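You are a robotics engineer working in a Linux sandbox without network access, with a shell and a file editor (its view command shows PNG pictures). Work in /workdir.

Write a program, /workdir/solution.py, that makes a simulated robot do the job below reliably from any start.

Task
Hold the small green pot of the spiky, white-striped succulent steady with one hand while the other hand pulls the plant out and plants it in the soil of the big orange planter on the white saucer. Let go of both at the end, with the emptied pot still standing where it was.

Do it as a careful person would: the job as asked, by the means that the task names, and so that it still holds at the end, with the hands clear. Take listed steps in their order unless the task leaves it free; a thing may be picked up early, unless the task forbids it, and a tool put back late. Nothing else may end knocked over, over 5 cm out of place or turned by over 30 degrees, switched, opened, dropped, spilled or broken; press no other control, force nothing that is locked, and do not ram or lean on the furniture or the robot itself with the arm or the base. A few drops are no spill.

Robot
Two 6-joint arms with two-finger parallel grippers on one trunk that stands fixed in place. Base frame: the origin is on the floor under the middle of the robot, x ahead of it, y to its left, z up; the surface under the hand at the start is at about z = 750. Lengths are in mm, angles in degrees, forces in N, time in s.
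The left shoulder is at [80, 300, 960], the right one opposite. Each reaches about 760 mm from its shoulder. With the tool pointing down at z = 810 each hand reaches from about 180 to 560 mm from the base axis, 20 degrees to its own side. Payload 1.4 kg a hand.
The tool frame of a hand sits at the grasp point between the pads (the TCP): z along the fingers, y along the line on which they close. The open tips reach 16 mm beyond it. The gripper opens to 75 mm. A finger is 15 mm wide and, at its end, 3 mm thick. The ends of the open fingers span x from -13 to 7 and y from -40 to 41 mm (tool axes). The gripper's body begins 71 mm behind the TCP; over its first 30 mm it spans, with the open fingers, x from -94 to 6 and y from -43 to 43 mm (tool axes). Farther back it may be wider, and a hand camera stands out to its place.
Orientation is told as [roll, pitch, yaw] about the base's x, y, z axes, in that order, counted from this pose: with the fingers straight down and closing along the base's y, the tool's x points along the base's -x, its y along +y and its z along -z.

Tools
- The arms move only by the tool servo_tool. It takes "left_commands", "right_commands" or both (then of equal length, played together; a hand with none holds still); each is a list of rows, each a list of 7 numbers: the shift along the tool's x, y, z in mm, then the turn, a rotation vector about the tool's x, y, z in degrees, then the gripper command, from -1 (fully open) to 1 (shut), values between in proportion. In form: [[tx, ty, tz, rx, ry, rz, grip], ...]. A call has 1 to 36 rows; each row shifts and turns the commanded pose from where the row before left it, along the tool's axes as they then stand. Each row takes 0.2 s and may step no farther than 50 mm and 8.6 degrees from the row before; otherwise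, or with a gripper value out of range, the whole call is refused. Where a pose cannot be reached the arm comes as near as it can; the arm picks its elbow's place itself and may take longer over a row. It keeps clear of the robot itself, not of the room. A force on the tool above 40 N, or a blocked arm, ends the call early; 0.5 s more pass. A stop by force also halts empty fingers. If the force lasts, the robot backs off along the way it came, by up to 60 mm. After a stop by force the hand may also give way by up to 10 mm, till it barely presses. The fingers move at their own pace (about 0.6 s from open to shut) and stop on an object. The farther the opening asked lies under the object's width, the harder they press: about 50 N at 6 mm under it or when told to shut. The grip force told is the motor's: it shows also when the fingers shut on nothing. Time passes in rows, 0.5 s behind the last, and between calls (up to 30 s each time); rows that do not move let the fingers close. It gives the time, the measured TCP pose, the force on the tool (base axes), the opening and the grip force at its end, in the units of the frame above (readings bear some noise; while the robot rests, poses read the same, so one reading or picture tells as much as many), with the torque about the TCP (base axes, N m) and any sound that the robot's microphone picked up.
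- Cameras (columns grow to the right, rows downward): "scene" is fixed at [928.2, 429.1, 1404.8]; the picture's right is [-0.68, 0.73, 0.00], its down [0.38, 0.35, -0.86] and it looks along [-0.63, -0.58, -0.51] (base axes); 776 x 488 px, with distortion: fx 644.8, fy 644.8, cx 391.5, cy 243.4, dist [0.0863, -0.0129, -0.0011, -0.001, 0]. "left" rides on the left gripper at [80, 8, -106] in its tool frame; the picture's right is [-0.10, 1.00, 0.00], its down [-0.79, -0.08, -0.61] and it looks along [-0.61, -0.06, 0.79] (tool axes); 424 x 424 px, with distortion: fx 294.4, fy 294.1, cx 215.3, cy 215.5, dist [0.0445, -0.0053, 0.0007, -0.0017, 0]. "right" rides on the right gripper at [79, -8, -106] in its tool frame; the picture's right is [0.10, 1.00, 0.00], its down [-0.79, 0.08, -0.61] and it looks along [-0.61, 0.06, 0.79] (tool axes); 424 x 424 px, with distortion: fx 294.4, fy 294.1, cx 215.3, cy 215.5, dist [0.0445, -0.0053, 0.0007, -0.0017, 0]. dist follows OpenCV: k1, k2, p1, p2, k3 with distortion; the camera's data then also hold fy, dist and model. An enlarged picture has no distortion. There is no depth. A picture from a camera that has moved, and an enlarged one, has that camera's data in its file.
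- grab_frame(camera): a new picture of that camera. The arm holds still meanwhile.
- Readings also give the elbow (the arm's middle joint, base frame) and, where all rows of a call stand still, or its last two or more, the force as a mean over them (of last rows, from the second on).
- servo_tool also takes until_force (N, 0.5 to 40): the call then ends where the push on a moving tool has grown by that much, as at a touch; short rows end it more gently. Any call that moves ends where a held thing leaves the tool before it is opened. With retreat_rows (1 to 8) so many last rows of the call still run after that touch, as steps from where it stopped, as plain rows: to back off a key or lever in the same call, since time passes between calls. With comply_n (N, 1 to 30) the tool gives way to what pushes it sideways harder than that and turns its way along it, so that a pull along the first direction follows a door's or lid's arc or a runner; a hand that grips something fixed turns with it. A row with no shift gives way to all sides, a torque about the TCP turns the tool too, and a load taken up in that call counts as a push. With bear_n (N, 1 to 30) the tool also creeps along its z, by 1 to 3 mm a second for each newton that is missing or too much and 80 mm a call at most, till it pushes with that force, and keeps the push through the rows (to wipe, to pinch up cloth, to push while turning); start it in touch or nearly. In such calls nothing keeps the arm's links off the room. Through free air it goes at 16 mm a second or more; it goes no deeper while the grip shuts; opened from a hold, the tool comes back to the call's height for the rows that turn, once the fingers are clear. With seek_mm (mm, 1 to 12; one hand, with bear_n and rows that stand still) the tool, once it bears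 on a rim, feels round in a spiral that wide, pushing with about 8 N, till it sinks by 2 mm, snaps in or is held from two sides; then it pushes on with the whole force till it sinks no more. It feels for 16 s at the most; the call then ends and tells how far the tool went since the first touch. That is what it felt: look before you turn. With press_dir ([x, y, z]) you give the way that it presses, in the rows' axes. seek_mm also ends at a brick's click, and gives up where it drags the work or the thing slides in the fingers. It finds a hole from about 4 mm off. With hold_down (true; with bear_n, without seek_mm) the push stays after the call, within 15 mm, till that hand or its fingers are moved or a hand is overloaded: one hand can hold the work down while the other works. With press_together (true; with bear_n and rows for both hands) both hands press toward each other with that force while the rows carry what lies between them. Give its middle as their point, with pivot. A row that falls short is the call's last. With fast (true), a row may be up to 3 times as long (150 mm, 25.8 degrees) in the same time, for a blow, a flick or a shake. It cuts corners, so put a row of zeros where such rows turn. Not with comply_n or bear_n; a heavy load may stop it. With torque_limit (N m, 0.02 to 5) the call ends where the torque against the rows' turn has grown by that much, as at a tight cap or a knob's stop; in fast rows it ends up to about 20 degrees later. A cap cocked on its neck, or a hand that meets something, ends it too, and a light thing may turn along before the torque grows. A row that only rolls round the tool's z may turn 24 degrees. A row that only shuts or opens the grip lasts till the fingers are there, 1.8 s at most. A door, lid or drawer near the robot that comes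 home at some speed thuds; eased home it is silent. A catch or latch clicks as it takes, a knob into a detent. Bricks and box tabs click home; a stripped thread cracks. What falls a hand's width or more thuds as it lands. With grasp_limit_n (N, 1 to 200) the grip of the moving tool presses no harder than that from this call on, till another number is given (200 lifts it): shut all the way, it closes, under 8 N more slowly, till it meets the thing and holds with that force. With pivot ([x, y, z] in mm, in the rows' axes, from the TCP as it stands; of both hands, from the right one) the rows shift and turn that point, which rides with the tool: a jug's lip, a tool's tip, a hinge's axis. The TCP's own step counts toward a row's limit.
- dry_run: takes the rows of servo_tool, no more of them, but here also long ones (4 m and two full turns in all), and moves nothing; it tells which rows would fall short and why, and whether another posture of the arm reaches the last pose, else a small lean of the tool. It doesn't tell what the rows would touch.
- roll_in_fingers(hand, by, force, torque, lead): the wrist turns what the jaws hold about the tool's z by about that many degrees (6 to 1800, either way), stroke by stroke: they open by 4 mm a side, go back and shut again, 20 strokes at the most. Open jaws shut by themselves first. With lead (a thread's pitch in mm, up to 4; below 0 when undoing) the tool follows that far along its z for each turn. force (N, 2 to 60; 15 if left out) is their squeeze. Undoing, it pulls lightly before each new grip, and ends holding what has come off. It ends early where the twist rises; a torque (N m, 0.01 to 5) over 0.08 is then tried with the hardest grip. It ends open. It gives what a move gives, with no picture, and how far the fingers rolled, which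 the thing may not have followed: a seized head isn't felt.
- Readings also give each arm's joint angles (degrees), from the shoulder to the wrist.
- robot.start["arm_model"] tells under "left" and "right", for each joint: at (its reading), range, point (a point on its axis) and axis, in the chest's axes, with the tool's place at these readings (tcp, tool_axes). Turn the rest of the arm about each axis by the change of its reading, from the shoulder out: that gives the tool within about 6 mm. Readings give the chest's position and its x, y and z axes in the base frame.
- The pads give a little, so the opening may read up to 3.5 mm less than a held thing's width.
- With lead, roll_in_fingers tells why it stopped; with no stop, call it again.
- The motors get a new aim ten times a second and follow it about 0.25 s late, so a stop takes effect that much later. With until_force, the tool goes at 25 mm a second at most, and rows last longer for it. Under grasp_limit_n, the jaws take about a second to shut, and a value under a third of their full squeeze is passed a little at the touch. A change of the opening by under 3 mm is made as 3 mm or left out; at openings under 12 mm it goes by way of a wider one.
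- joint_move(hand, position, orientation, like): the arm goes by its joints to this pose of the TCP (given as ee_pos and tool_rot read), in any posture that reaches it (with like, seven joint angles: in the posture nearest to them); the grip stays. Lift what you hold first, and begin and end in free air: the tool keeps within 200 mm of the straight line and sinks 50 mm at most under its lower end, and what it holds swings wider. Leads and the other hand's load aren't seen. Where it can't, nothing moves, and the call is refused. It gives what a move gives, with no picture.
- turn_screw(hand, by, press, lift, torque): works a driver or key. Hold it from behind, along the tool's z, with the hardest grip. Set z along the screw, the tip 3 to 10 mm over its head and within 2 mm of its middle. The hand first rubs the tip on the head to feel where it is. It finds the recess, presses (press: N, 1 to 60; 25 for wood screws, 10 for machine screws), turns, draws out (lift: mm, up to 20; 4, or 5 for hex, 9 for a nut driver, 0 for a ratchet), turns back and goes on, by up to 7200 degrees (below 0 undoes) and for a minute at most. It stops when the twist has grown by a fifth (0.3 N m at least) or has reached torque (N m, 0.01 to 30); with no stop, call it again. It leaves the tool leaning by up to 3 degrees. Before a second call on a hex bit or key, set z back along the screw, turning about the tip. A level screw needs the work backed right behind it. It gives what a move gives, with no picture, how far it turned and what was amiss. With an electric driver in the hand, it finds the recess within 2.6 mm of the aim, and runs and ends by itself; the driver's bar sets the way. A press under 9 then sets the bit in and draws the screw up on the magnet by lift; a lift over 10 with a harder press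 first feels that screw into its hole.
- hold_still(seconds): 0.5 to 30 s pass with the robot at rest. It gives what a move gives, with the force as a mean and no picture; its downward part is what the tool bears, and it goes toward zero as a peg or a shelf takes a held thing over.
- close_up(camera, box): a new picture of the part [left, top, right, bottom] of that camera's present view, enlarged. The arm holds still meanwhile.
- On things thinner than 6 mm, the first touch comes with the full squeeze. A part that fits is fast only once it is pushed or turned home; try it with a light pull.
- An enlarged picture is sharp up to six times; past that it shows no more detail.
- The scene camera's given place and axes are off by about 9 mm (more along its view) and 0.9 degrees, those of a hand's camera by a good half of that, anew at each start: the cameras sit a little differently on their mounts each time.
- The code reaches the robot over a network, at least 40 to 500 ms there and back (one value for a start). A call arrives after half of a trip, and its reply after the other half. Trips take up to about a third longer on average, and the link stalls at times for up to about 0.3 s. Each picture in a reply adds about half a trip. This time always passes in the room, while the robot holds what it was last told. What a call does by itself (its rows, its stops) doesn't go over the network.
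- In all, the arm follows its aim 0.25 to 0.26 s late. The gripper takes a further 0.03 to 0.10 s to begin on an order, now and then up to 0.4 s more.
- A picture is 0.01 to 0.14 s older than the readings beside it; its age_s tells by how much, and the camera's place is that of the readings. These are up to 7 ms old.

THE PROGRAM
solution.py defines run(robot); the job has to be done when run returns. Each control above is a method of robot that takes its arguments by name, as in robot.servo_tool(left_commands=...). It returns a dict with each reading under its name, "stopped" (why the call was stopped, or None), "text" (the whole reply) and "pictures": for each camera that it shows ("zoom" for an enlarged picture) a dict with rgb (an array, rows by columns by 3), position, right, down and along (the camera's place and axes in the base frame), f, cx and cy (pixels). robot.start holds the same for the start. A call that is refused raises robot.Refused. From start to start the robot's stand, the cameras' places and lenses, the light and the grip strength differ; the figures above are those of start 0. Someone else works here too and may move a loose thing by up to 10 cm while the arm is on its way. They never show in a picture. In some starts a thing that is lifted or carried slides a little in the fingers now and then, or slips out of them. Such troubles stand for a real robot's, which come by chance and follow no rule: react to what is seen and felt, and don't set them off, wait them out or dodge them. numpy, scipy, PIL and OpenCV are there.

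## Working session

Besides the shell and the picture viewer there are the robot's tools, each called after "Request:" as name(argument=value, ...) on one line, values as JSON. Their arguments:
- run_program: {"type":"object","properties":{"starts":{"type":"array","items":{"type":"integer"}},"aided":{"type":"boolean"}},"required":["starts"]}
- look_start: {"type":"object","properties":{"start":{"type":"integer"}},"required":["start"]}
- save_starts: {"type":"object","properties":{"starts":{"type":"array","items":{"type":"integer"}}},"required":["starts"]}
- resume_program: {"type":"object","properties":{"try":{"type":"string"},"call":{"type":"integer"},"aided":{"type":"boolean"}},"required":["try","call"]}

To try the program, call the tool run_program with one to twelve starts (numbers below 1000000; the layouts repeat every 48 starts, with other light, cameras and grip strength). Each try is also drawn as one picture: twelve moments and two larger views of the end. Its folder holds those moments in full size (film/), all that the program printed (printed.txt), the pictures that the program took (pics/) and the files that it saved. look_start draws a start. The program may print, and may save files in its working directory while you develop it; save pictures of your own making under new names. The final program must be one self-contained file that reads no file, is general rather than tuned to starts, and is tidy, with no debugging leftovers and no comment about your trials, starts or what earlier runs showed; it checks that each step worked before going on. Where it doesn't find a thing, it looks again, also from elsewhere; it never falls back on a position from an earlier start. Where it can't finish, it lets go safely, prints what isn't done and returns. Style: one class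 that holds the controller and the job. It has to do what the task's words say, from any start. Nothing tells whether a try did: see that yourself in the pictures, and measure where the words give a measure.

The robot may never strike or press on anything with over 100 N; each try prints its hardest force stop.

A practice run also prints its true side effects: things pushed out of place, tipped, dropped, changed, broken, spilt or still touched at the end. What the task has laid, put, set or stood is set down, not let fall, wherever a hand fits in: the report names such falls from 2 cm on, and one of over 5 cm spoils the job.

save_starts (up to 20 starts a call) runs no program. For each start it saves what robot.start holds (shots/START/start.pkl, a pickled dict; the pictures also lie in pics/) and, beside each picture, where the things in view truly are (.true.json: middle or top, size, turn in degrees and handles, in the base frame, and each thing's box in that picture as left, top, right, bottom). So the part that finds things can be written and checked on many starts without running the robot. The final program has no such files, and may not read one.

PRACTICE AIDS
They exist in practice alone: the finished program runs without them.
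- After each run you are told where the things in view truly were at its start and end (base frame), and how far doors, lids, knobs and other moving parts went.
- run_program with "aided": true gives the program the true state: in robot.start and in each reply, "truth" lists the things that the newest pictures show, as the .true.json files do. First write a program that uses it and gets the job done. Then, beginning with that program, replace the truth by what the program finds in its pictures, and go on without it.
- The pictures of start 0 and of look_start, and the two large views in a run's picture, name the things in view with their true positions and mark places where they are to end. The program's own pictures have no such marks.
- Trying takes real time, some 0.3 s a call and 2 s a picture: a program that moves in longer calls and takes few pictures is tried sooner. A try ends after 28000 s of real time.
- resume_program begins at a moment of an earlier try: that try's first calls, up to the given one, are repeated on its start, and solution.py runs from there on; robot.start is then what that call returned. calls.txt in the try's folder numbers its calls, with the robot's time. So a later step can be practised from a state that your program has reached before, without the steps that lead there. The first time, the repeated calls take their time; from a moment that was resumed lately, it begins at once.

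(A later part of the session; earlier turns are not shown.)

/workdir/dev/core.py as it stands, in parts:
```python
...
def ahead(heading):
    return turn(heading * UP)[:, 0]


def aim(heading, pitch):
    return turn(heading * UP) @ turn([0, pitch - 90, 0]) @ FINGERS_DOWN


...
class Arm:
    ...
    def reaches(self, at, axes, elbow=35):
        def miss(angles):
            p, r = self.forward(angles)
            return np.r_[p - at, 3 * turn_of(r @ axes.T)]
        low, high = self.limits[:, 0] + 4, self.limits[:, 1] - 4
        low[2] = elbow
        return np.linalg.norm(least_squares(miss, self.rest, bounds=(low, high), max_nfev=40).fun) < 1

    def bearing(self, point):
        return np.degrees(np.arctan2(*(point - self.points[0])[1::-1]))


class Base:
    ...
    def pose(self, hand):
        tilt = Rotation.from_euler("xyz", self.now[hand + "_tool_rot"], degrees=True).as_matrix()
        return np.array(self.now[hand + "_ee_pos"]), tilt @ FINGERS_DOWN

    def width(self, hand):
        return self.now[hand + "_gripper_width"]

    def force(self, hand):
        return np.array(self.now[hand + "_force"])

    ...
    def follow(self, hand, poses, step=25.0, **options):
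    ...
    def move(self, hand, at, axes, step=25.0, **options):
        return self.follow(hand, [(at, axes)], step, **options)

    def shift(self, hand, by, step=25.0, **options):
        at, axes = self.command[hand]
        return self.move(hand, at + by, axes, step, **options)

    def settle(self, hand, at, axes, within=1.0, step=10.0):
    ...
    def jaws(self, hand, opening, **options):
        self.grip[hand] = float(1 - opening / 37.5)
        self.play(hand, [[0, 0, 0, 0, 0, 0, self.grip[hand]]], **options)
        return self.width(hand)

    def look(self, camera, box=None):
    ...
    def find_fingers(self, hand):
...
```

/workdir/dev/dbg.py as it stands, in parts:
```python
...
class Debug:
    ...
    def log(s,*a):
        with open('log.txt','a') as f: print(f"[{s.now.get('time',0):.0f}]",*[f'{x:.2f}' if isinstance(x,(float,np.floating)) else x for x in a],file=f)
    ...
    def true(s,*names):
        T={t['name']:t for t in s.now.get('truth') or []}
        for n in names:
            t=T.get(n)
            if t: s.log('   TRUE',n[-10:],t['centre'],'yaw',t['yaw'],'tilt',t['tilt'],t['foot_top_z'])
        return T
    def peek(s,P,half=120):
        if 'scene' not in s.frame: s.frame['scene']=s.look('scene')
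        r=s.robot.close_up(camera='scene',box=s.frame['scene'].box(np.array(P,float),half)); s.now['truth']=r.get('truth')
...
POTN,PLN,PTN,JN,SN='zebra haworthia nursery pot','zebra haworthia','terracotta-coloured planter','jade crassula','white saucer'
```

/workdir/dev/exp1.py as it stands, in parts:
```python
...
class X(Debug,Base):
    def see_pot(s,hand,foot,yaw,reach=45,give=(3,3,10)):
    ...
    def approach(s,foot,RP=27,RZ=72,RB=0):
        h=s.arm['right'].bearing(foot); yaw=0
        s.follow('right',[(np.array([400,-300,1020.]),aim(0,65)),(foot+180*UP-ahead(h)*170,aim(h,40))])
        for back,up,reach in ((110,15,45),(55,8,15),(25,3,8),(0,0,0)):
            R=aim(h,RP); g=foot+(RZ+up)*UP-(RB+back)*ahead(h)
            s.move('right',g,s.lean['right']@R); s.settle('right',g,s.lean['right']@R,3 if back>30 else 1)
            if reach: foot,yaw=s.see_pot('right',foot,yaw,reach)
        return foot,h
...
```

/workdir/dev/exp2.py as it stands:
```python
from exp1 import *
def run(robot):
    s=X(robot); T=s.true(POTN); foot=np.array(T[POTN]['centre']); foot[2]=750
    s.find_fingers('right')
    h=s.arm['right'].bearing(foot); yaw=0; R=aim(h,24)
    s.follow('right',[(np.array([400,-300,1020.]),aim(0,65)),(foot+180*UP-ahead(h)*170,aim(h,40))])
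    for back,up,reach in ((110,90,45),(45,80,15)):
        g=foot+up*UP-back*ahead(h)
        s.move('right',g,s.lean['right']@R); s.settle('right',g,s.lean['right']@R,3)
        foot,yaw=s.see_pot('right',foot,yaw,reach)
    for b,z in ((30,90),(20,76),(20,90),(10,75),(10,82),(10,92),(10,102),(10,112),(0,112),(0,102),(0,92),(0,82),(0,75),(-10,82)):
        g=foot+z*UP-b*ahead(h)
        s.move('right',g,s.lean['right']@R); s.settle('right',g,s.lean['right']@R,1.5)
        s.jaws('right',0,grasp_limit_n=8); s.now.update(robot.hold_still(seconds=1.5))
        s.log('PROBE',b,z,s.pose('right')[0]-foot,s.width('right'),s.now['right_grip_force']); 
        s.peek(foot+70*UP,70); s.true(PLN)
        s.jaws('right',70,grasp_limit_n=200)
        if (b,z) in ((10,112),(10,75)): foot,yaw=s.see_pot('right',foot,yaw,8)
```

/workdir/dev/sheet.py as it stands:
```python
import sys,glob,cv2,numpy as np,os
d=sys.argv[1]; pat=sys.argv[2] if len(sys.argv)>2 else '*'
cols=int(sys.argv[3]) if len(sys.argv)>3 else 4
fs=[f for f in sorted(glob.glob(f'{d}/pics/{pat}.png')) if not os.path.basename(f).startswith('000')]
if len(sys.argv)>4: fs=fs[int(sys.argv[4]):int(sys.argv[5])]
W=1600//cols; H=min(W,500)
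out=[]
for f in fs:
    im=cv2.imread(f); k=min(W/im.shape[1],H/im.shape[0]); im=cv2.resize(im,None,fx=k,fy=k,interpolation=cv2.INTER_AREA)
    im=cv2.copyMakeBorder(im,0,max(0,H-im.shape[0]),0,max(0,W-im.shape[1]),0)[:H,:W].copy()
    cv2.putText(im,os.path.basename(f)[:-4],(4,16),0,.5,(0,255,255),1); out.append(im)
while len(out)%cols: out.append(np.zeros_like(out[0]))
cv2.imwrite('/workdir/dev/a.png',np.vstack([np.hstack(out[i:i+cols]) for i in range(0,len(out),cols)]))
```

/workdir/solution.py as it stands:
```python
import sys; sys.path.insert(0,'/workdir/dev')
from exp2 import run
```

```bash
cd /workdir/dev; cat > exp3.py <<'E'
from exp1 import *
class Y(X):
    def hold(s,foot,LP=43,LZ=38,LB=20):
        hl=-88 if foot[0]<580 else -82; yaw=0
        R=aim(hl+180,180-LP)
        s.follow('left',[(np.array([430,300,920.]),aim(80,100))])
        for back,up,reach in ((85,50,45),(60,18,15),(45,8,8),(0,0,0)):
            g=foot+(LZ+up)*UP-(LB+back)*ahead(hl)
            s.move('left',g,s.lean['left']@R); s.settle('left',g,s.lean['left']@R,3 if back>50 else 1)
            if reach: foot,yaw=s.see_pot('left',foot,yaw,reach)
        s.log(s.now['left_joint angles'])
        s.log('left width',s.jaws('left',0,grasp_limit_n=15),s.now['left_grip_force'],s.force('left'))
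def run(robot):
    s=Y(robot); T=s.true(POTN); foot=np.array(T[POTN]['centre']); foot[2]=750
    for h in HANDS: s.log(s.find_fingers(h))
    s.hold(foot); s.peek(foot+50*UP); s.true(POTN,PLN)
    f,h=s.approach(foot,25,88,-5); s.peek(foot+50*UP); s.look('right'); s.look('left'); s.true(POTN,PLN)
    s.log('right width',s.jaws('right',0,grasp_limit_n=15),s.now['right_grip_force'],s.force('right'))
    s.peek(foot+50*UP); s.look('right'); s.look('left'); s.true(POTN,PLN)
    for i in range(8):
        s.shift('right',10*UP,5); s.log('pull',s.pose('right')[0]-f,s.force('right'),s.width('right'),'L',s.pose('left')[0],s.force('left'),s.width('left')); s.true(POTN,PLN)
    s.peek(foot+80*UP,150); s.look('right'); s.look('left')
E
cd ..; echo "import sys; sys.path.insert(0,'/workdir/dev'); from exp3 import run" > solution.py
```

```text
(no output)
```

Request:
run_program(starts=[11], aided=true)

```text
start 11: the program ran to its end; ended at 67 s after 63 calls; force stops 0; side effects: pot spare is still touched; haworthia is still touched; picture: runs/011_start11/film.png
truly, at the start (base frame, mm): zebra haworthia nursery pot middle [560.0, 100.0, 779.0], turned -90.0 degrees; zebra haworthia middle [560.0, 98.0, 806.0], turned -90.0 degrees; terracotta-coloured planter middle [565.0, -149.0, 815.0], turned -90.0 degrees; jade crassula middle [522.0, -101.0, 841.0], turned -90.0 degrees; white saucer middle [560.0, -150.0, 761.0], turned -90.0 degrees; metal scoop middle [745.0, 300.0, 771.0], turned 82.0 degrees; spoon middle [822.0, 300.0, 759.0], turned -84.0 degrees
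truly, at the end (base frame, mm): zebra haworthia nursery pot middle [557.0, 97.0, 780.0], turned -87.0 degrees; zebra haworthia middle [554.0, 89.0, 853.0], turned -88.0 degrees; jade crassula middle [522.0, -101.0, 841.0], turned -90.0 degrees; metal scoop middle [745.0, 300.0, 771.0], turned 82.0 degrees; terracotta-coloured planter middle [565.0, -149.0, 815.0], turned -90.0 degrees; white saucer middle [560.0, -150.0, 761.0], turned -90.0 degrees; potting mix tub middle [825.0, 85.0, 785.0], turned -90.0 degrees; spoon middle [822.0, 300.0, 759.0], turned -84.0 degrees; gravel cup middle [915.0, 230.0, 793.0], turned -90.0 degrees
truly, parts that move: plant mister trigger turns from 0 (shut) to 20 (open) degrees: -0 at the start, -0 to -0 on the way, -0 at the end
```

```bash
cd /workdir; cat runs/011_start11/log.txt; python dev/sheet.py runs/011_start11 '*' 4 4 40
```

```text
[0]    TRUE ursery pot [560.0, 100.0, 779.0] yaw -90.00 tilt 0 [750.0, 808.0]
[3] fingers left [ 3.3 -2.   3.7] [-0.3  1.2  1.3  0.2 -1.4  0.   0.4 -1.4]
[3] True
[6] fingers right [ 5.9 -1.4 -4. ] [-0.3  0.3  1.  -0.3 -1.2 -0.   0.5  0.1]
[6] True
[14] settle left 1 [1.3 1.4 0.3] [-10.8  -3.2   3. ]
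[14] pot left 0.64 [566.2  92.2 739.3] lean [1.4 4.9 0. ] yaw -1.60 tcp-foot [ -8.6 114.1  99. ]
[17] settle left 1 [ 0.9  0.4 -0.1] [-12.9  -1.4   2.5]
[17] pot left 0.63 [567.6  93.9 739.5] lean [1.8 5.2 0. ] yaw -1.79 tcp-foot [-3.3 78.7 55.7]
[23] settle left 3 [ 0.1  0.5 -0.6] [ 1.4  0.8 -0.2]
[23] pot left 0.55 [567.9  94.3 739.2] lean [2.5 4.7 0. ] yaw -1.80 tcp-foot [-2.4 65.  45.7]
[28] settle left 3 [-0.2  0.2 -0.2] [ 1.  -0.1 -3.4]
[28] [4.3, 73.9, 0.0, 51.7, 52.7, 45.7, 99.0]
[31] left width 45.90 13.00 [2.3 0.3 0.8]
[31]    TRUE ursery pot [558.0, 99.0, 779.0] yaw -87.00 tilt 0 [750.0, 808.0]
[31]    TRUE  haworthia [557.0, 97.0, 806.0] yaw -87.00 tilt 0 [753.0, 860.0]
[38] settle right 0 [-0.7 -1.6 -0.2] [-2.2 -0.1  3.4]
[38] pot right 0.66 [562.5 108.8 761.9] lean [2.8 2.3 0. ] yaw 5.32 tcp-foot [-85.2 -76.   90.9]
[42] settle right 1 [0.2 0.7 1. ] [-4.8 -3.2  1. ]
[42] pot right 0.56 [569.5 111.5 762.3] lean [1.4 5.5 0. ] yaw -0.62 tcp-foot [-45.9 -33.2  96.6]
[46] settle right 1 [ 0.1 -0.2  0.1] [-4.3 -3.4  1. ]
[46] pot right 0.56 [559.8 104.6 760.9] lean [4.  0.5 0. ] yaw 3.55 tcp-foot [-5.8 -5.8 92.5]
[50] settle right 2 [-0.2  0.3 -0.1] [-3.8 -2.6  2.7]
[50]    TRUE ursery pot [558.0, 99.0, 779.0] yaw -87.00 tilt 0 [750.0, 809.0]
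[50]    TRUE  haworthia [558.0, 97.0, 806.0] yaw -87.00 tilt 0 [753.0, 860.0]
[54] right width 57.50 15.70 [1.  1.1 2. ]
[54]    TRUE ursery pot [558.0, 99.0, 779.0] yaw -87.00 tilt 1 [750.0, 809.0]
[54]    TRUE  haworthia [559.0, 95.0, 807.0] yaw -87.00 tilt 3 [752.0, 862.0]
[56] pull [ 1.4  4.8 86.4] [ 1.1  2.  -0.3] 57.50 L [567.7 114.5 778.3] [ 0.6 -0.1 -0.3] 45.90
[56]    TRUE ursery pot [558.0, 99.0, 779.0] yaw -87.00 tilt 1 [750.0, 809.0]
[56]    TRUE  haworthia [559.0, 95.0, 807.0] yaw -87.00 tilt 3 [752.0, 862.0]
[57] pull [-1.   4.  86.2] [-3.5 -3.2 -1. ] 57.50 L [567.2 114.  778.3] [2.5 0.  0. ] 45.90
[57]    TRUE ursery pot [557.0, 98.0, 779.0] yaw -87.00 tilt 1 [750.0, 809.0]
[57]    TRUE  haworthia [557.0, 94.0, 807.0] yaw -87.00 tilt 3 [752.0, 862.0]
[59] pull [-2.7  2.6 88.4] [ 2.6  1.7 -5.9] 57.50 L [566.7 113.3 778.8] [ 1.6 -0.4  0.4] 45.90
[59]    TRUE ursery pot [557.0, 97.0, 780.0] yaw -87.00 tilt 0 [750.0, 809.0]
[59]    TRUE  haworthia [556.0, 92.0, 809.0] yaw -87.00 tilt 3 [754.0, 864.0]
[60] pull [-3.9  1.3 97.1] [ 0.8  0.  -2.9] 57.50 L [566.7 113.2 779. ] [ 1.7  0.  -0.4] 45.90
[60]    TRUE ursery pot [557.0, 97.0, 780.0] yaw -87.00 tilt 0 [751.0, 809.0]
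[60]    TRUE  haworthia [555.0, 91.0, 818.0] yaw -87.00 tilt 3 [764.0, 873.0]
[62] pull [ -4.1   0.9 104. ] [-0.4 -0.3 -3.3] 57.50 L [566.7 113.2 779.1] [2.2 0.7 0.3] 45.90
[62]    TRUE ursery pot [557.0, 97.0, 780.0] yaw -87.00 tilt 0 [751.0, 809.0]
[62]    TRUE  haworthia [554.0, 90.0, 826.0] yaw -87.00 tilt 2 [771.0, 880.0]
[63] pull [ -4.2  -0.4 113. ] [ 0.1  0.7 -3.2] 57.50 L [566.7 113.2 779.2] [1.9 0.5 0.3] 45.90
[63]    TRUE ursery pot [557.0, 97.0, 780.0] yaw -87.00 tilt 0 [751.0, 809.0]
[63]    TRUE  haworthia [554.0, 90.0, 834.0] yaw -87.00 tilt 2 [780.0, 889.0]
[64] pull [ -3.8  -0.2 125. ] [-0.6 -0.4 -2.9] 57.50 L [566.8 113.2 779.3] [ 2.5 -0.6 -0.4] 45.90
[64]    TRUE ursery pot [557.0, 97.0, 780.0] yaw -87.00 tilt 0 [751.0, 809.0]
[64]    TRUE  haworthia [554.0, 90.0, 846.0] yaw -87.00 tilt 2 [792.0, 901.0]
[66] pull [ -4.7  -0.2 131.5] [-0.6 -0.8 -2.9] 57.50 L [566.8 113.2 779.3] [1.5 1.  0.9] 45.90
[66]    TRUE ursery pot [557.0, 97.0, 780.0] yaw -87.00 tilt 0 [751.0, 810.0]
[66]    TRUE  haworthia [554.0, 89.0, 853.0] yaw -88.00 tilt 2 [799.0, 907.0]
```

View /workdir/dev/a.png

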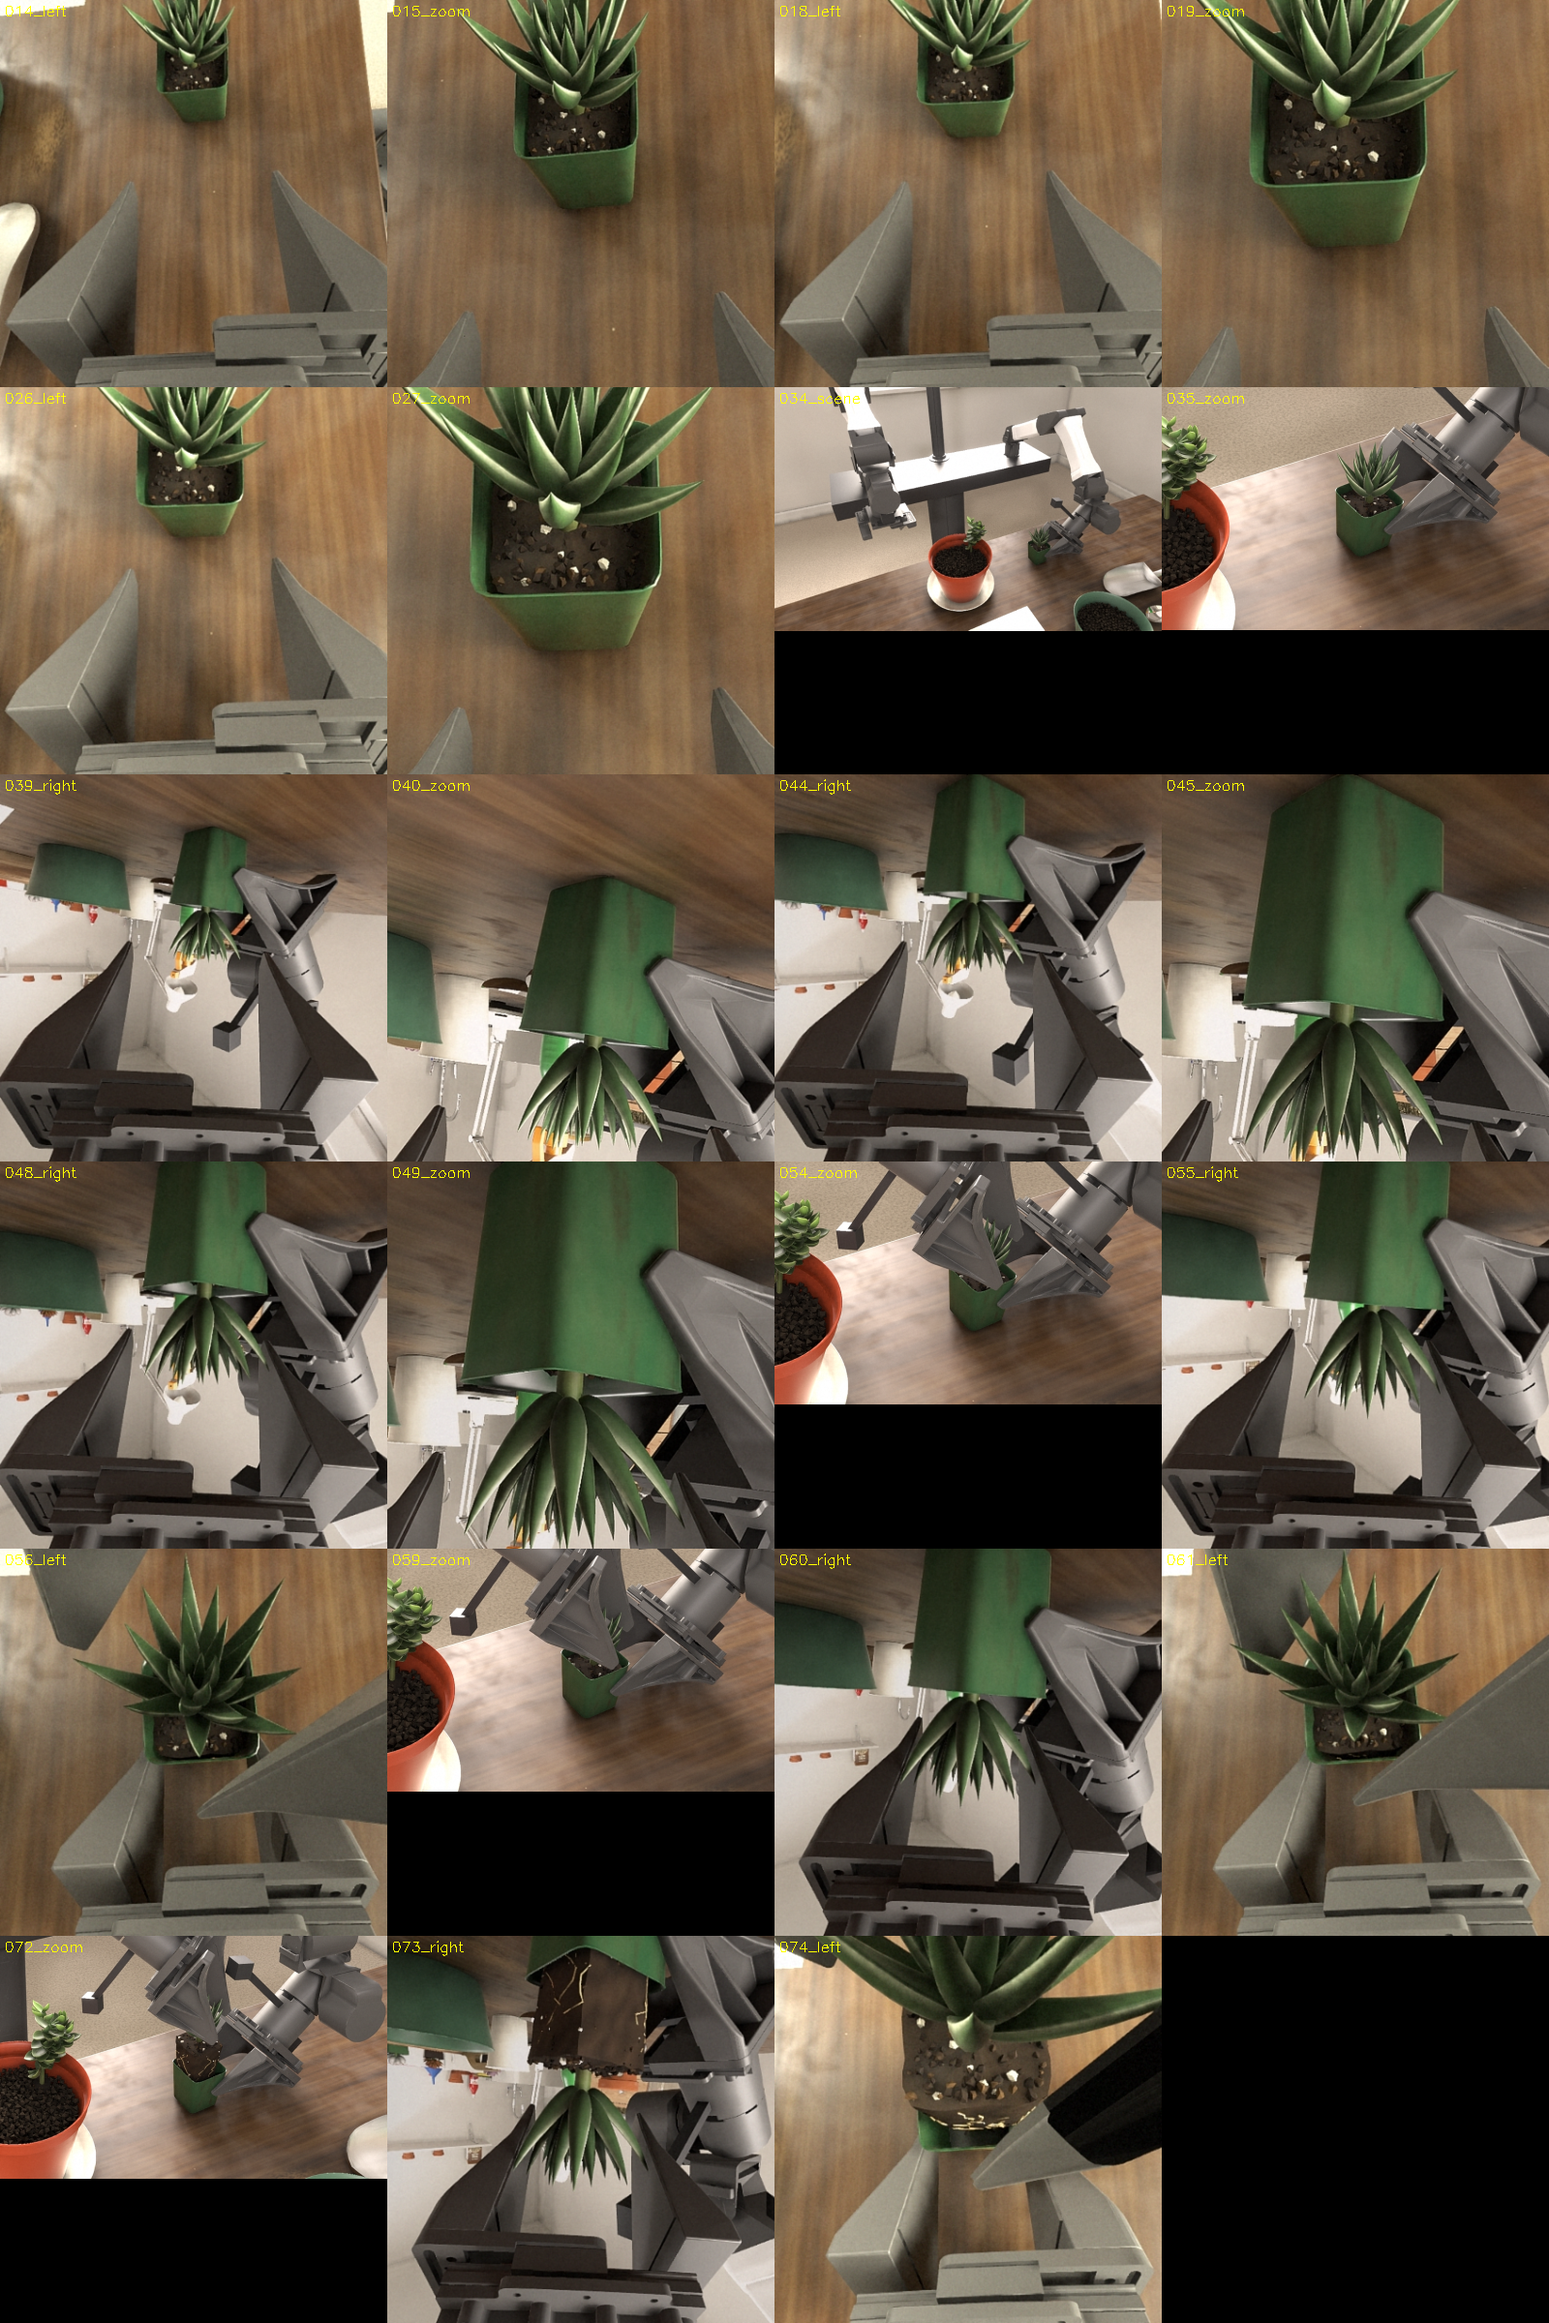

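```bash
cd /workdir/dev; python - <<'E'
import json,pickle
from core import *
t=json.load(open('../shots/11/pics/000_scene.true.json')) if __import__('os').path.exists('../shots/11/pics/000_scene.true.json') else None
import glob
if t is None: t=json.load(open(glob.glob('../shots/11/**/*scene*.true.json',recursive=True)[0]))
for x in (t if isinstance(t,list) else t.get('things',t)):
    if any(k in x['name'] for k in ('jade','planter','zebra','saucer')): print(x)
s=pickle.load(open('../shots/11/start.pkl','rb'))
A=Arm(s,'right')
for P in [(515,-199),(515,-149),(515,-99),(565,-149),(615,-149),(615,-99)]:
    for z in (870,975):
        p=np.array([P[0]+12,P[1]-14,z])
        print(P,z,round(A.bearing(p)),[h for h in range(20,101,10) if A.reaches(p,aim(h,25))])
E
```

```text
{'name': 'zebra haworthia nursery pot', 'centre': [560.0, 100.0, 779.0], 'size': [51.0, 51.0, 58.0], 'yaw': -90.0, 'tilt': 0, 'foot_top_z': [750.0, 808.0], 'box': [509, 307, 556, 357]}
{'name': 'zebra haworthia', 'centre': [560.0, 98.0, 806.0], 'size': [63.0, 61.0, 106.0], 'yaw': -90.0, 'tilt': 0, 'foot_top_z': [753.0, 859.0], 'box': [510, 280, 553, 331]}
{'name': 'terracotta-coloured planter', 'centre': [565.0, -149.0, 815.0], 'size': [155.0, 155.0, 121.0], 'yaw': -90.0, 'tilt': 0, 'foot_top_z': [754.0, 875.0], 'box': [307, 294, 436, 433]}
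{'name': 'jade crassula', 'centre': [522.0, -101.0, 841.0], 'size': [82.0, 85.0, 167.0], 'yaw': -90.0, 'tilt': 0, 'foot_top_z': [757.0, 925.0], 'box': [379, 259, 427, 345]}
{'name': 'white saucer', 'centre': [560.0, -150.0, 761.0], 'size': [179.0, 176.0, 22.0], 'yaw': -90.0, 'tilt': 0, 'foot_top_z': [750.0, 772.0], 'box': [305, 364, 440, 449]}
(515, -199) 870 11 [20, 30, 40, 50, 60, 70, 80, 90]
(515, -199) 975 11 [20, 30, 40, 50, 60, 70, 80]
(515, -149) 870 16 [20, 30, 40, 50, 60, 70, 80, 90]
(515, -149) 975 16 [20, 30, 40, 50, 60, 70, 80, 90]
(515, -99) 870 22 [20, 30, 40, 50, 60, 70, 80, 90, 100]
(515, -99) 975 22 [20, 30, 40, 50, 60, 70, 80, 90]
(565, -149) 870 15 [20, 30, 40, 50, 60, 70, 80, 90]
(565, -149) 975 15 [20, 30, 40, 50, 60, 70, 80]
(615, -149) 870 14 [20, 30, 40, 50, 60, 70, 80]
(615, -149) 975 14 [20, 30, 40, 50, 60, 70]
(615, -99) 870 18 [20, 30, 40, 50, 60, 70, 80]
(615, -99) 975 18 [20, 30, 40, 50, 60, 70]
```

```bash
cd /workdir/dev; cat > exp4.py <<'E'
from exp3 import *
def run(robot):
    s=Y(robot); T=s.true(POTN,PTN,JN); foot=np.array(T[POTN]['centre']); foot[2]=750; P=np.array(T[PTN]['centre']); P[2]=845
    for h in HANDS: s.log(s.find_fingers(h))
    s.follow('right',[(np.array([400,-300,1020.]),aim(0,90))])
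    for hd,pt,d,z in ((180+20,105,110,1000),(180+20,120,90,990))[:0]:
        pass
    s.move('right',P+[40,-30,150],aim(15,80)); s.look('right'); s.look('right',[90,0,330,240])
    s.move('right',P+[100,-30,150],aim(15,70)); s.look('right'); 
    s.peek(P,110)
    s.hold(foot); s.true(POTN,PLN)
    f,h=s.approach(foot,25,88,-5); s.true(POTN,PLN)
    s.log('right width',s.jaws('right',0,grasp_limit_n=20),s.now['right_grip_force'],s.force('right'))
    s.shift('right',100*UP,5); s.peek(foot+100*UP,150); s.true(POTN,PLN)
    L=s.lean['right']; off=f-foot
    s.move('right',f+235*UP-60*ahead(h),L@aim(h,25),10)
    g=P+[14,-16,0]+off+(875-845+20+88)*UP+5*ahead(60)
    s.move('right',g,L@aim(60,25),12); s.settle('right',g,L@aim(60,25),2)
    s.look('right'); s.peek(P+40*UP,130); s.true(PLN,JN)
    s.shift('right',-40*UP,8)
    for i in range(12):
        s.shift('right',-10*UP,5); s.log('push',s.pose('right')[0],s.command['right'][0],s.force('right'),s.width('right')); s.true(PLN,JN)
        if i%4==3: s.peek(P+20*UP,110); s.look('right')
E
cd ..; echo "import sys; sys.path.insert(0,'/workdir/dev'); from exp4 import run" > solution.py
```

```text
(no output)
```

Request:
run_program(starts=[11], aided=true)

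```text
start 11: the program ran to its end; ended at 128 s after 93 calls; force stops 0; side effects: pot spare was pushed out of place; saucer was pushed out of place; planter was pushed out of place; pot spare is still touched; haworthia is still touched; planter is still touched; picture: runs/012_start11/film.png
truly, at the start (base frame, mm): zebra haworthia nursery pot middle [560.0, 100.0, 779.0], turned -90.0 degrees; zebra haworthia middle [560.0, 98.0, 806.0], turned -90.0 degrees; terracotta-coloured planter middle [565.0, -149.0, 815.0], turned -90.0 degrees; jade crassula middle [522.0, -101.0, 841.0], turned -90.0 degrees; white saucer middle [560.0, -150.0, 761.0], turned -90.0 degrees; metal scoop middle [745.0, 300.0, 771.0], turned 82.0 degrees; spoon middle [822.0, 300.0, 759.0], turned -84.0 degrees
truly, at the end (base frame, mm): zebra haworthia nursery pot middle [583.0, 115.0, 800.0], turned -80.0 degrees; zebra haworthia middle [641.0, -96.0, 895.0], turned -80.0 degrees; jade crassula middle [563.0, -85.0, 858.0], turned -79.0 degrees; terracotta-coloured planter middle [602.0, -135.0, 827.0], turned -76.0 degrees; white saucer middle [569.0, -155.0, 772.0], turned -81.0 degrees; metal scoop middle [745.0, 300.0, 771.0], turned 82.0 degrees; potting mix tub middle [825.0, 85.0, 785.0], turned -90.0 degrees; spoon middle [822.0, 300.0, 759.0], turned -84.0 degrees
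truly, parts that move: plant mister trigger turns from 0 (shut) to 20 (open) degrees: -0 at the start, -0 to -0 on the way, -0 at the end
```

```bash
cd /workdir; cat runs/012_start11/log.txt | grep -v 'settle'; python dev/sheet.py runs/012_start11 '*' 5 4 40
```

```text
[0]    TRUE ursery pot [560.0, 100.0, 779.0] yaw -90.00 tilt 0 [750.0, 808.0]
[0]    TRUE ed planter [565.0, -149.0, 815.0] yaw -90.00 tilt 0 [754.0, 875.0]
[0]    TRUE e crassula [522.0, -101.0, 841.0] yaw -90.00 tilt 0 [757.0, 925.0]
[3] fingers left [ 3.3 -2.   3.7] [-0.3  1.2  1.3  0.2 -1.4  0.   0.4 -1.4]
[3] True
[6] fingers right [ 5.9 -1.4 -3.9] [-0.3  0.3  0.9 -0.3 -1.  -0.   0.4  0.1]
[6] True
[20] pot left 0.64 [566.1  92.1 739.1] lean [1.4 5.  0. ] yaw -1.61 tcp-foot [ -7.8 113.   99.4]
[24] pot left 0.63 [567.2  93.9 739.4] lean [1.8 5.1 0. ] yaw -1.60 tcp-foot [-3.6 78.8 56.3]
[28] pot left 0.57 [567.9  94.2 739.1] lean [2.5 4.8 0. ] yaw -1.76 tcp-foot [-2.7 64.7 47.1]
[31] [4.2, 74.2, 0.0, 51.3, 53.0, 45.2, 98.9]
[34] left width 45.90 13.40 [3.  0.6 0.3]
[34]    TRUE ursery pot [558.0, 99.0, 779.0] yaw -88.00 tilt 0 [750.0, 808.0]
[34]    TRUE  haworthia [558.0, 97.0, 806.0] yaw -88.00 tilt 0 [753.0, 860.0]
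[49] pot right 0.72 [559.2 108.  760.8] lean [3.1 1.5 0. ] yaw 2.37 tcp-foot [-79.6 -73.3  91.1]
[60] pot right 0.67 [560.9 108.6 761.2] lean [2.9 2.4 0. ] yaw 2.40 tcp-foot [-39.6 -30.   93.8]
[74] pot right 0.81 [562.9 126.4 769.8] lean [-5.9 -0.5  0. ] yaw 0.62 tcp-foot [-15.2 -31.7  76.4]
[87]    TRUE ursery pot [587.0, 120.0, 790.0] yaw -91.00 tilt 28 [750.0, 830.0]
[87]    TRUE  haworthia [585.0, 134.0, 817.0] yaw -92.00 tilt 30 [754.0, 881.0]
[92] right width 21.40 17.00 [-8.9 -4.9  0.8]
[96] stopped stopped in row 14 (right hand): the held thing left the tool; the commanded pose is now the measured one
[96]    TRUE ursery pot [588.0, 121.0, 799.0] yaw -77.00 tilt 16 [762.0, 835.0]
[96]    TRUE  haworthia [590.0, 129.0, 827.0] yaw -77.00 tilt 19 [764.0, 889.0]
[107]    TRUE  haworthia [603.0, -106.0, 984.0] yaw -66.00 tilt 4 [928.0, 1039.0]
[107]    TRUE e crassula [522.0, -101.0, 841.0] yaw -90.00 tilt 0 [757.0, 925.0]
[111] push [ 587.5 -132.5  958.3] [ 588.4 -135.7  955.6] [ 0.5 -1.5  2.1] 0.30
[111]    TRUE  haworthia [608.0, -106.0, 940.0] yaw -67.00 tilt 3 [884.0, 996.0]
[111]    TRUE e crassula [522.0, -101.0, 841.0] yaw -90.00 tilt 0 [757.0, 925.0]
[112] push [ 588.1 -132.   948.4] [ 588.4 -135.7  945.6] [ 0.6 -0.9  1.8] 0.30
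[112]    TRUE  haworthia [608.0, -105.0, 930.0] yaw -67.00 tilt 3 [874.0, 986.0]
[112]    TRUE e crassula [522.0, -101.0, 841.0] yaw -90.00 tilt 0 [757.0, 925.0]
[114] push [ 591.4 -130.5  946.8] [ 588.4 -135.7  935.6] [ 0.4 -0.8  2.2] 0.30
[114]    TRUE  haworthia [612.0, -104.0, 930.0] yaw -68.00 tilt 3 [875.0, 984.0]
[114]    TRUE e crassula [522.0, -101.0, 841.0] yaw -90.00 tilt 0 [757.0, 925.0]
[115] push [ 594.8 -128.9  945.7] [ 588.4 -135.7  925.6] [-1.5 -0.8  4.1] 0.30
[115]    TRUE  haworthia [616.0, -101.0, 929.0] yaw -68.00 tilt 3 [874.0, 985.0]
[115]    TRUE e crassula [522.0, -101.0, 841.0] yaw -90.00 tilt 0 [757.0, 925.0]
[117] push [ 598.4 -126.8  944.2] [ 588.4 -135.7  915.6] [-1.3 -1.5  4.9] 0.30
[117]    TRUE  haworthia [620.0, -99.0, 929.0] yaw -69.00 tilt 2 [874.0, 984.0]
[117]    TRUE e crassula [523.0, -100.0, 842.0] yaw -90.00 tilt 1 [757.0, 926.0]
[118] push [ 601.3 -124.8  940.8] [ 588.4 -135.7  905.6] [0.7 0.3 5.5] 0.30
[118]    TRUE  haworthia [624.0, -97.0, 927.0] yaw -74.00 tilt 3 [872.0, 982.0]
[118]    TRUE e crassula [526.0, -96.0, 843.0] yaw -91.00 tilt 3 [756.0, 930.0]
[120] push [ 605.1 -123.4  937.6] [ 588.4 -135.7  895.6] [-3.7 -1.2  6.2] 0.10
[120]    TRUE  haworthia [628.0, -95.0, 925.0] yaw -75.00 tilt 4 [869.0, 981.0]
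[120]    TRUE e crassula [530.0, -92.0, 845.0] yaw -91.00 tilt 6 [756.0, 934.0]
[121] push [ 608.3 -121.8  934.1] [ 588.4 -135.7  885.6] [ 0.2 -0.9  6.1] 0.10
[121]    TRUE  haworthia [632.0, -94.0, 923.0] yaw -78.00 tilt 6 [865.0, 980.0]
[121]    TRUE e crassula [535.0, -89.0, 847.0] yaw -92.00 tilt 9 [755.0, 939.0]
[123] push [ 612.  -119.7  927.5] [ 588.4 -135.7  875.6] [-0.3  0.9  5.9] 0.00
[123]    TRUE  haworthia [638.0, -91.0, 918.0] yaw -80.00 tilt 9 [859.0, 977.0]
[123]    TRUE e crassula [541.0, -84.0, 850.0] yaw -90.00 tilt 14 [754.0, 945.0]
[125] push [ 610.9 -120.2  910.7] [ 588.4 -135.7  865.6] [-0.4 -0.8  5.2] 0.00
[125]    TRUE  haworthia [638.0, -91.0, 901.0] yaw -85.00 tilt 11 [841.0, 962.0]
[125]    TRUE e crassula [554.0, -86.0, 856.0] yaw -77.00 tilt 25 [755.0, 956.0]
[126] push [ 609.2 -122.1  903.8] [ 588.4 -135.7  855.6] [-3.7 -1.6  8. ] 0.00
[126]    TRUE  haworthia [636.0, -94.0, 894.0] yaw -85.00 tilt 10 [835.0, 954.0]
[126]    TRUE e crassula [560.0, -83.0, 856.0] yaw -78.00 tilt 27 [755.0, 957.0]
[127] push [ 613.9 -124.8  903.5] [ 588.4 -135.7  845.6] [-4.9 -1.8 11.5] 0.00
[127]    TRUE  haworthia [640.0, -96.0, 895.0] yaw -80.00 tilt 10 [835.0, 955.0]
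[127]    TRUE e crassula [563.0, -85.0, 858.0] yaw -78.00 tilt 27 [757.0, 958.0]
```

View /workdir/dev/a.png

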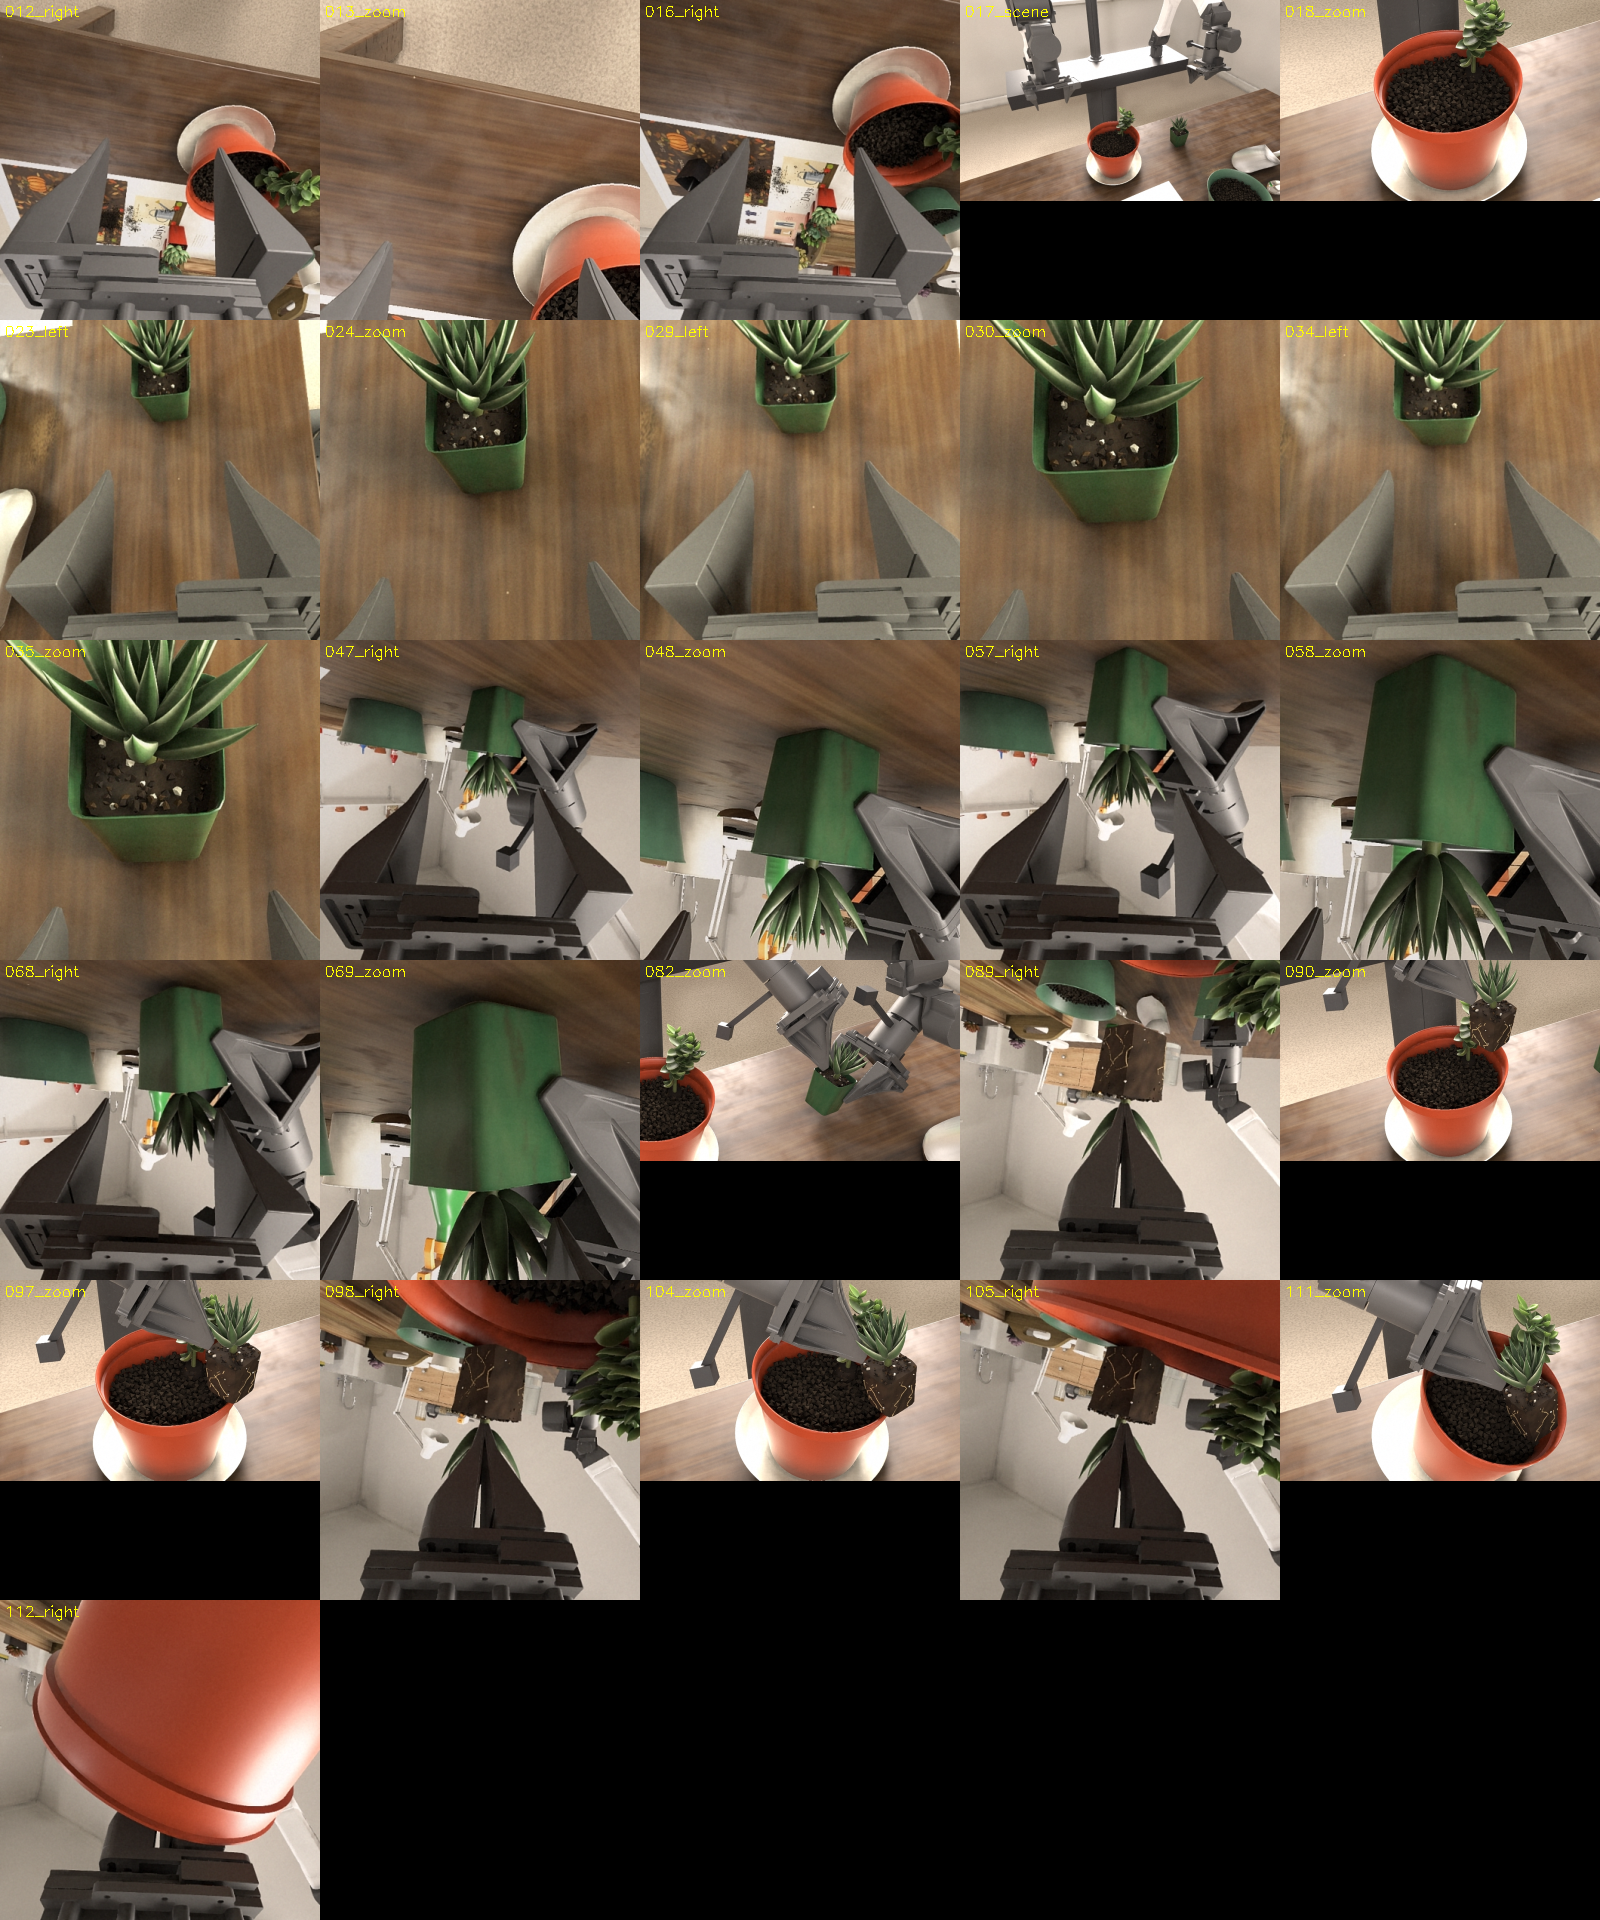

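```bash
cd /workdir; grep settle runs/012_start11/log.txt; sed -n 1,75p runs/012_start11/calls.txt | cut -c1-220
```

```text
[20] settle left 1 [2.  0.2 0.5] [-1.5  0.9  0.7]
[24] settle left 2 [0.3 0.7 0.6] [1.  0.9 1.5]
[28] settle left 2 [0.3 0.1 0.8] [-2.5  0.8  1.6]
[31] settle left 0 [0.  0.2 0.3] [1.5 0.6 0.1]
[49] settle right 4 [ 1.6  0.3 -1.1] [-2.6 -1.4  0.8]
[60] settle right 5 [ 1.1  1.8 -1.8] [1.5 0.4 0.3]
[74] settle right 5 [ 2.4 -1.4 -6. ] [-0.8 -2.6 -0.3]
[87] settle right 5 [  4.4  -3.3 -11.3] [-7.6 -6.3  1.4]
[107] settle right 2 [-0.8 -0.5 -0.5] [-6.1  0.4 -1.3]
1 1.3 s servo_tool
2 1.5 s close_up
3 2.8 s servo_tool
4 3.0 s close_up
5 4.5 s servo_tool
6 4.8 s close_up
7 6.1 s servo_tool
8 6.3 s close_up
9 8.4 s servo_tool
10 9.6 s servo_tool
11 9.8 s grab_frame
12 10.2 s close_up
13 11.7 s servo_tool
14 11.9 s grab_frame
15 12.2 s grab_frame
16 12.7 s close_up
17 16.4 s servo_tool
18 18.8 s servo_tool
19 19.7 s servo_tool
20 20.0 s grab_frame
21 20.4 s close_up
22 22.3 s servo_tool
23 23.2 s servo_tool
24 24.2 s servo_tool
25 24.4 s grab_frame
26 24.8 s close_up
27 26.5 s servo_tool
28 27.5 s servo_tool
29 28.4 s servo_tool
30 28.6 s grab_frame
31 29.0 s close_up
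32 30.9 s servo_tool
33 34.0 s servo_tool
34 39.9 s servo_tool
35 41.6 s servo_tool
36 45.2 s servo_tool
37 46.9 s servo_tool
38 48.0 s servo_tool
39 49.0 s servo_tool
40 49.2 s grab_frame
41 49.6 s close_up
42 52.2 s servo_tool
43 55.5 s servo_tool
44 57.3 s servo_tool
45 58.4 s servo_tool
46 59.4 s servo_tool
47 60.3 s servo_tool
48 60.5 s grab_frame
49 60.9 s close_up
50 64.1 s servo_tool
51 67.7 s servo_tool
52 69.3 s servo_tool
53 70.4 s servo_tool
54 71.6 s servo_tool
55 72.5 s servo_tool
56 73.5 s servo_tool
57 73.7 s grab_frame
58 74.1 s close_up
59 76.8 s servo_tool
60 80.2 s servo_tool
61 81.8 s servo_tool
62 83.2 s servo_tool
63 84.3 s servo_tool
64 85.5 s servo_tool
65 87.2 s servo_tool
66 92.5 s servo_tool
67 96.0 s servo_tool
68 96.2 s close_up
69 100.3 s servo_tool
70 105.1 s servo_tool
71 106.0 s servo_tool
72 107.0 s servo_tool
73 107.2 s grab_frame
74 107.6 s close_up
75 109.7 s servo_tool
```

```bash
cd /workdir/dev; python - <<'E'
import re
s=open('exp4.py').read()
a=s.index("    s.follow('right',[(np.array([400,-300,1020.])"); b=s.index("    s.hold(foot)")
s=s[:a]+'''    s.follow('right',[(np.array([400,-300,1000.]),aim(0,75))])
    for d,z,hd,pt in ((90,1000,40,70),(40,1000,40,60),(130,930,60,50)):
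        g=P-d*ahead(hd); g[2]=z
        ok=s.arm['right'].reaches(g,aim(hd,pt)); s.log(d,z,hd,pt,ok)
        if ok: s.move('right',g,aim(hd,pt)); s.look('right'); s.log(s.now['text'][:300])
    s.shift('right',80*UP)
    s.peek(P,110)
'''+s[b:]
open('exp4.py','w').write(s)
E
```

```text
(no output)
```

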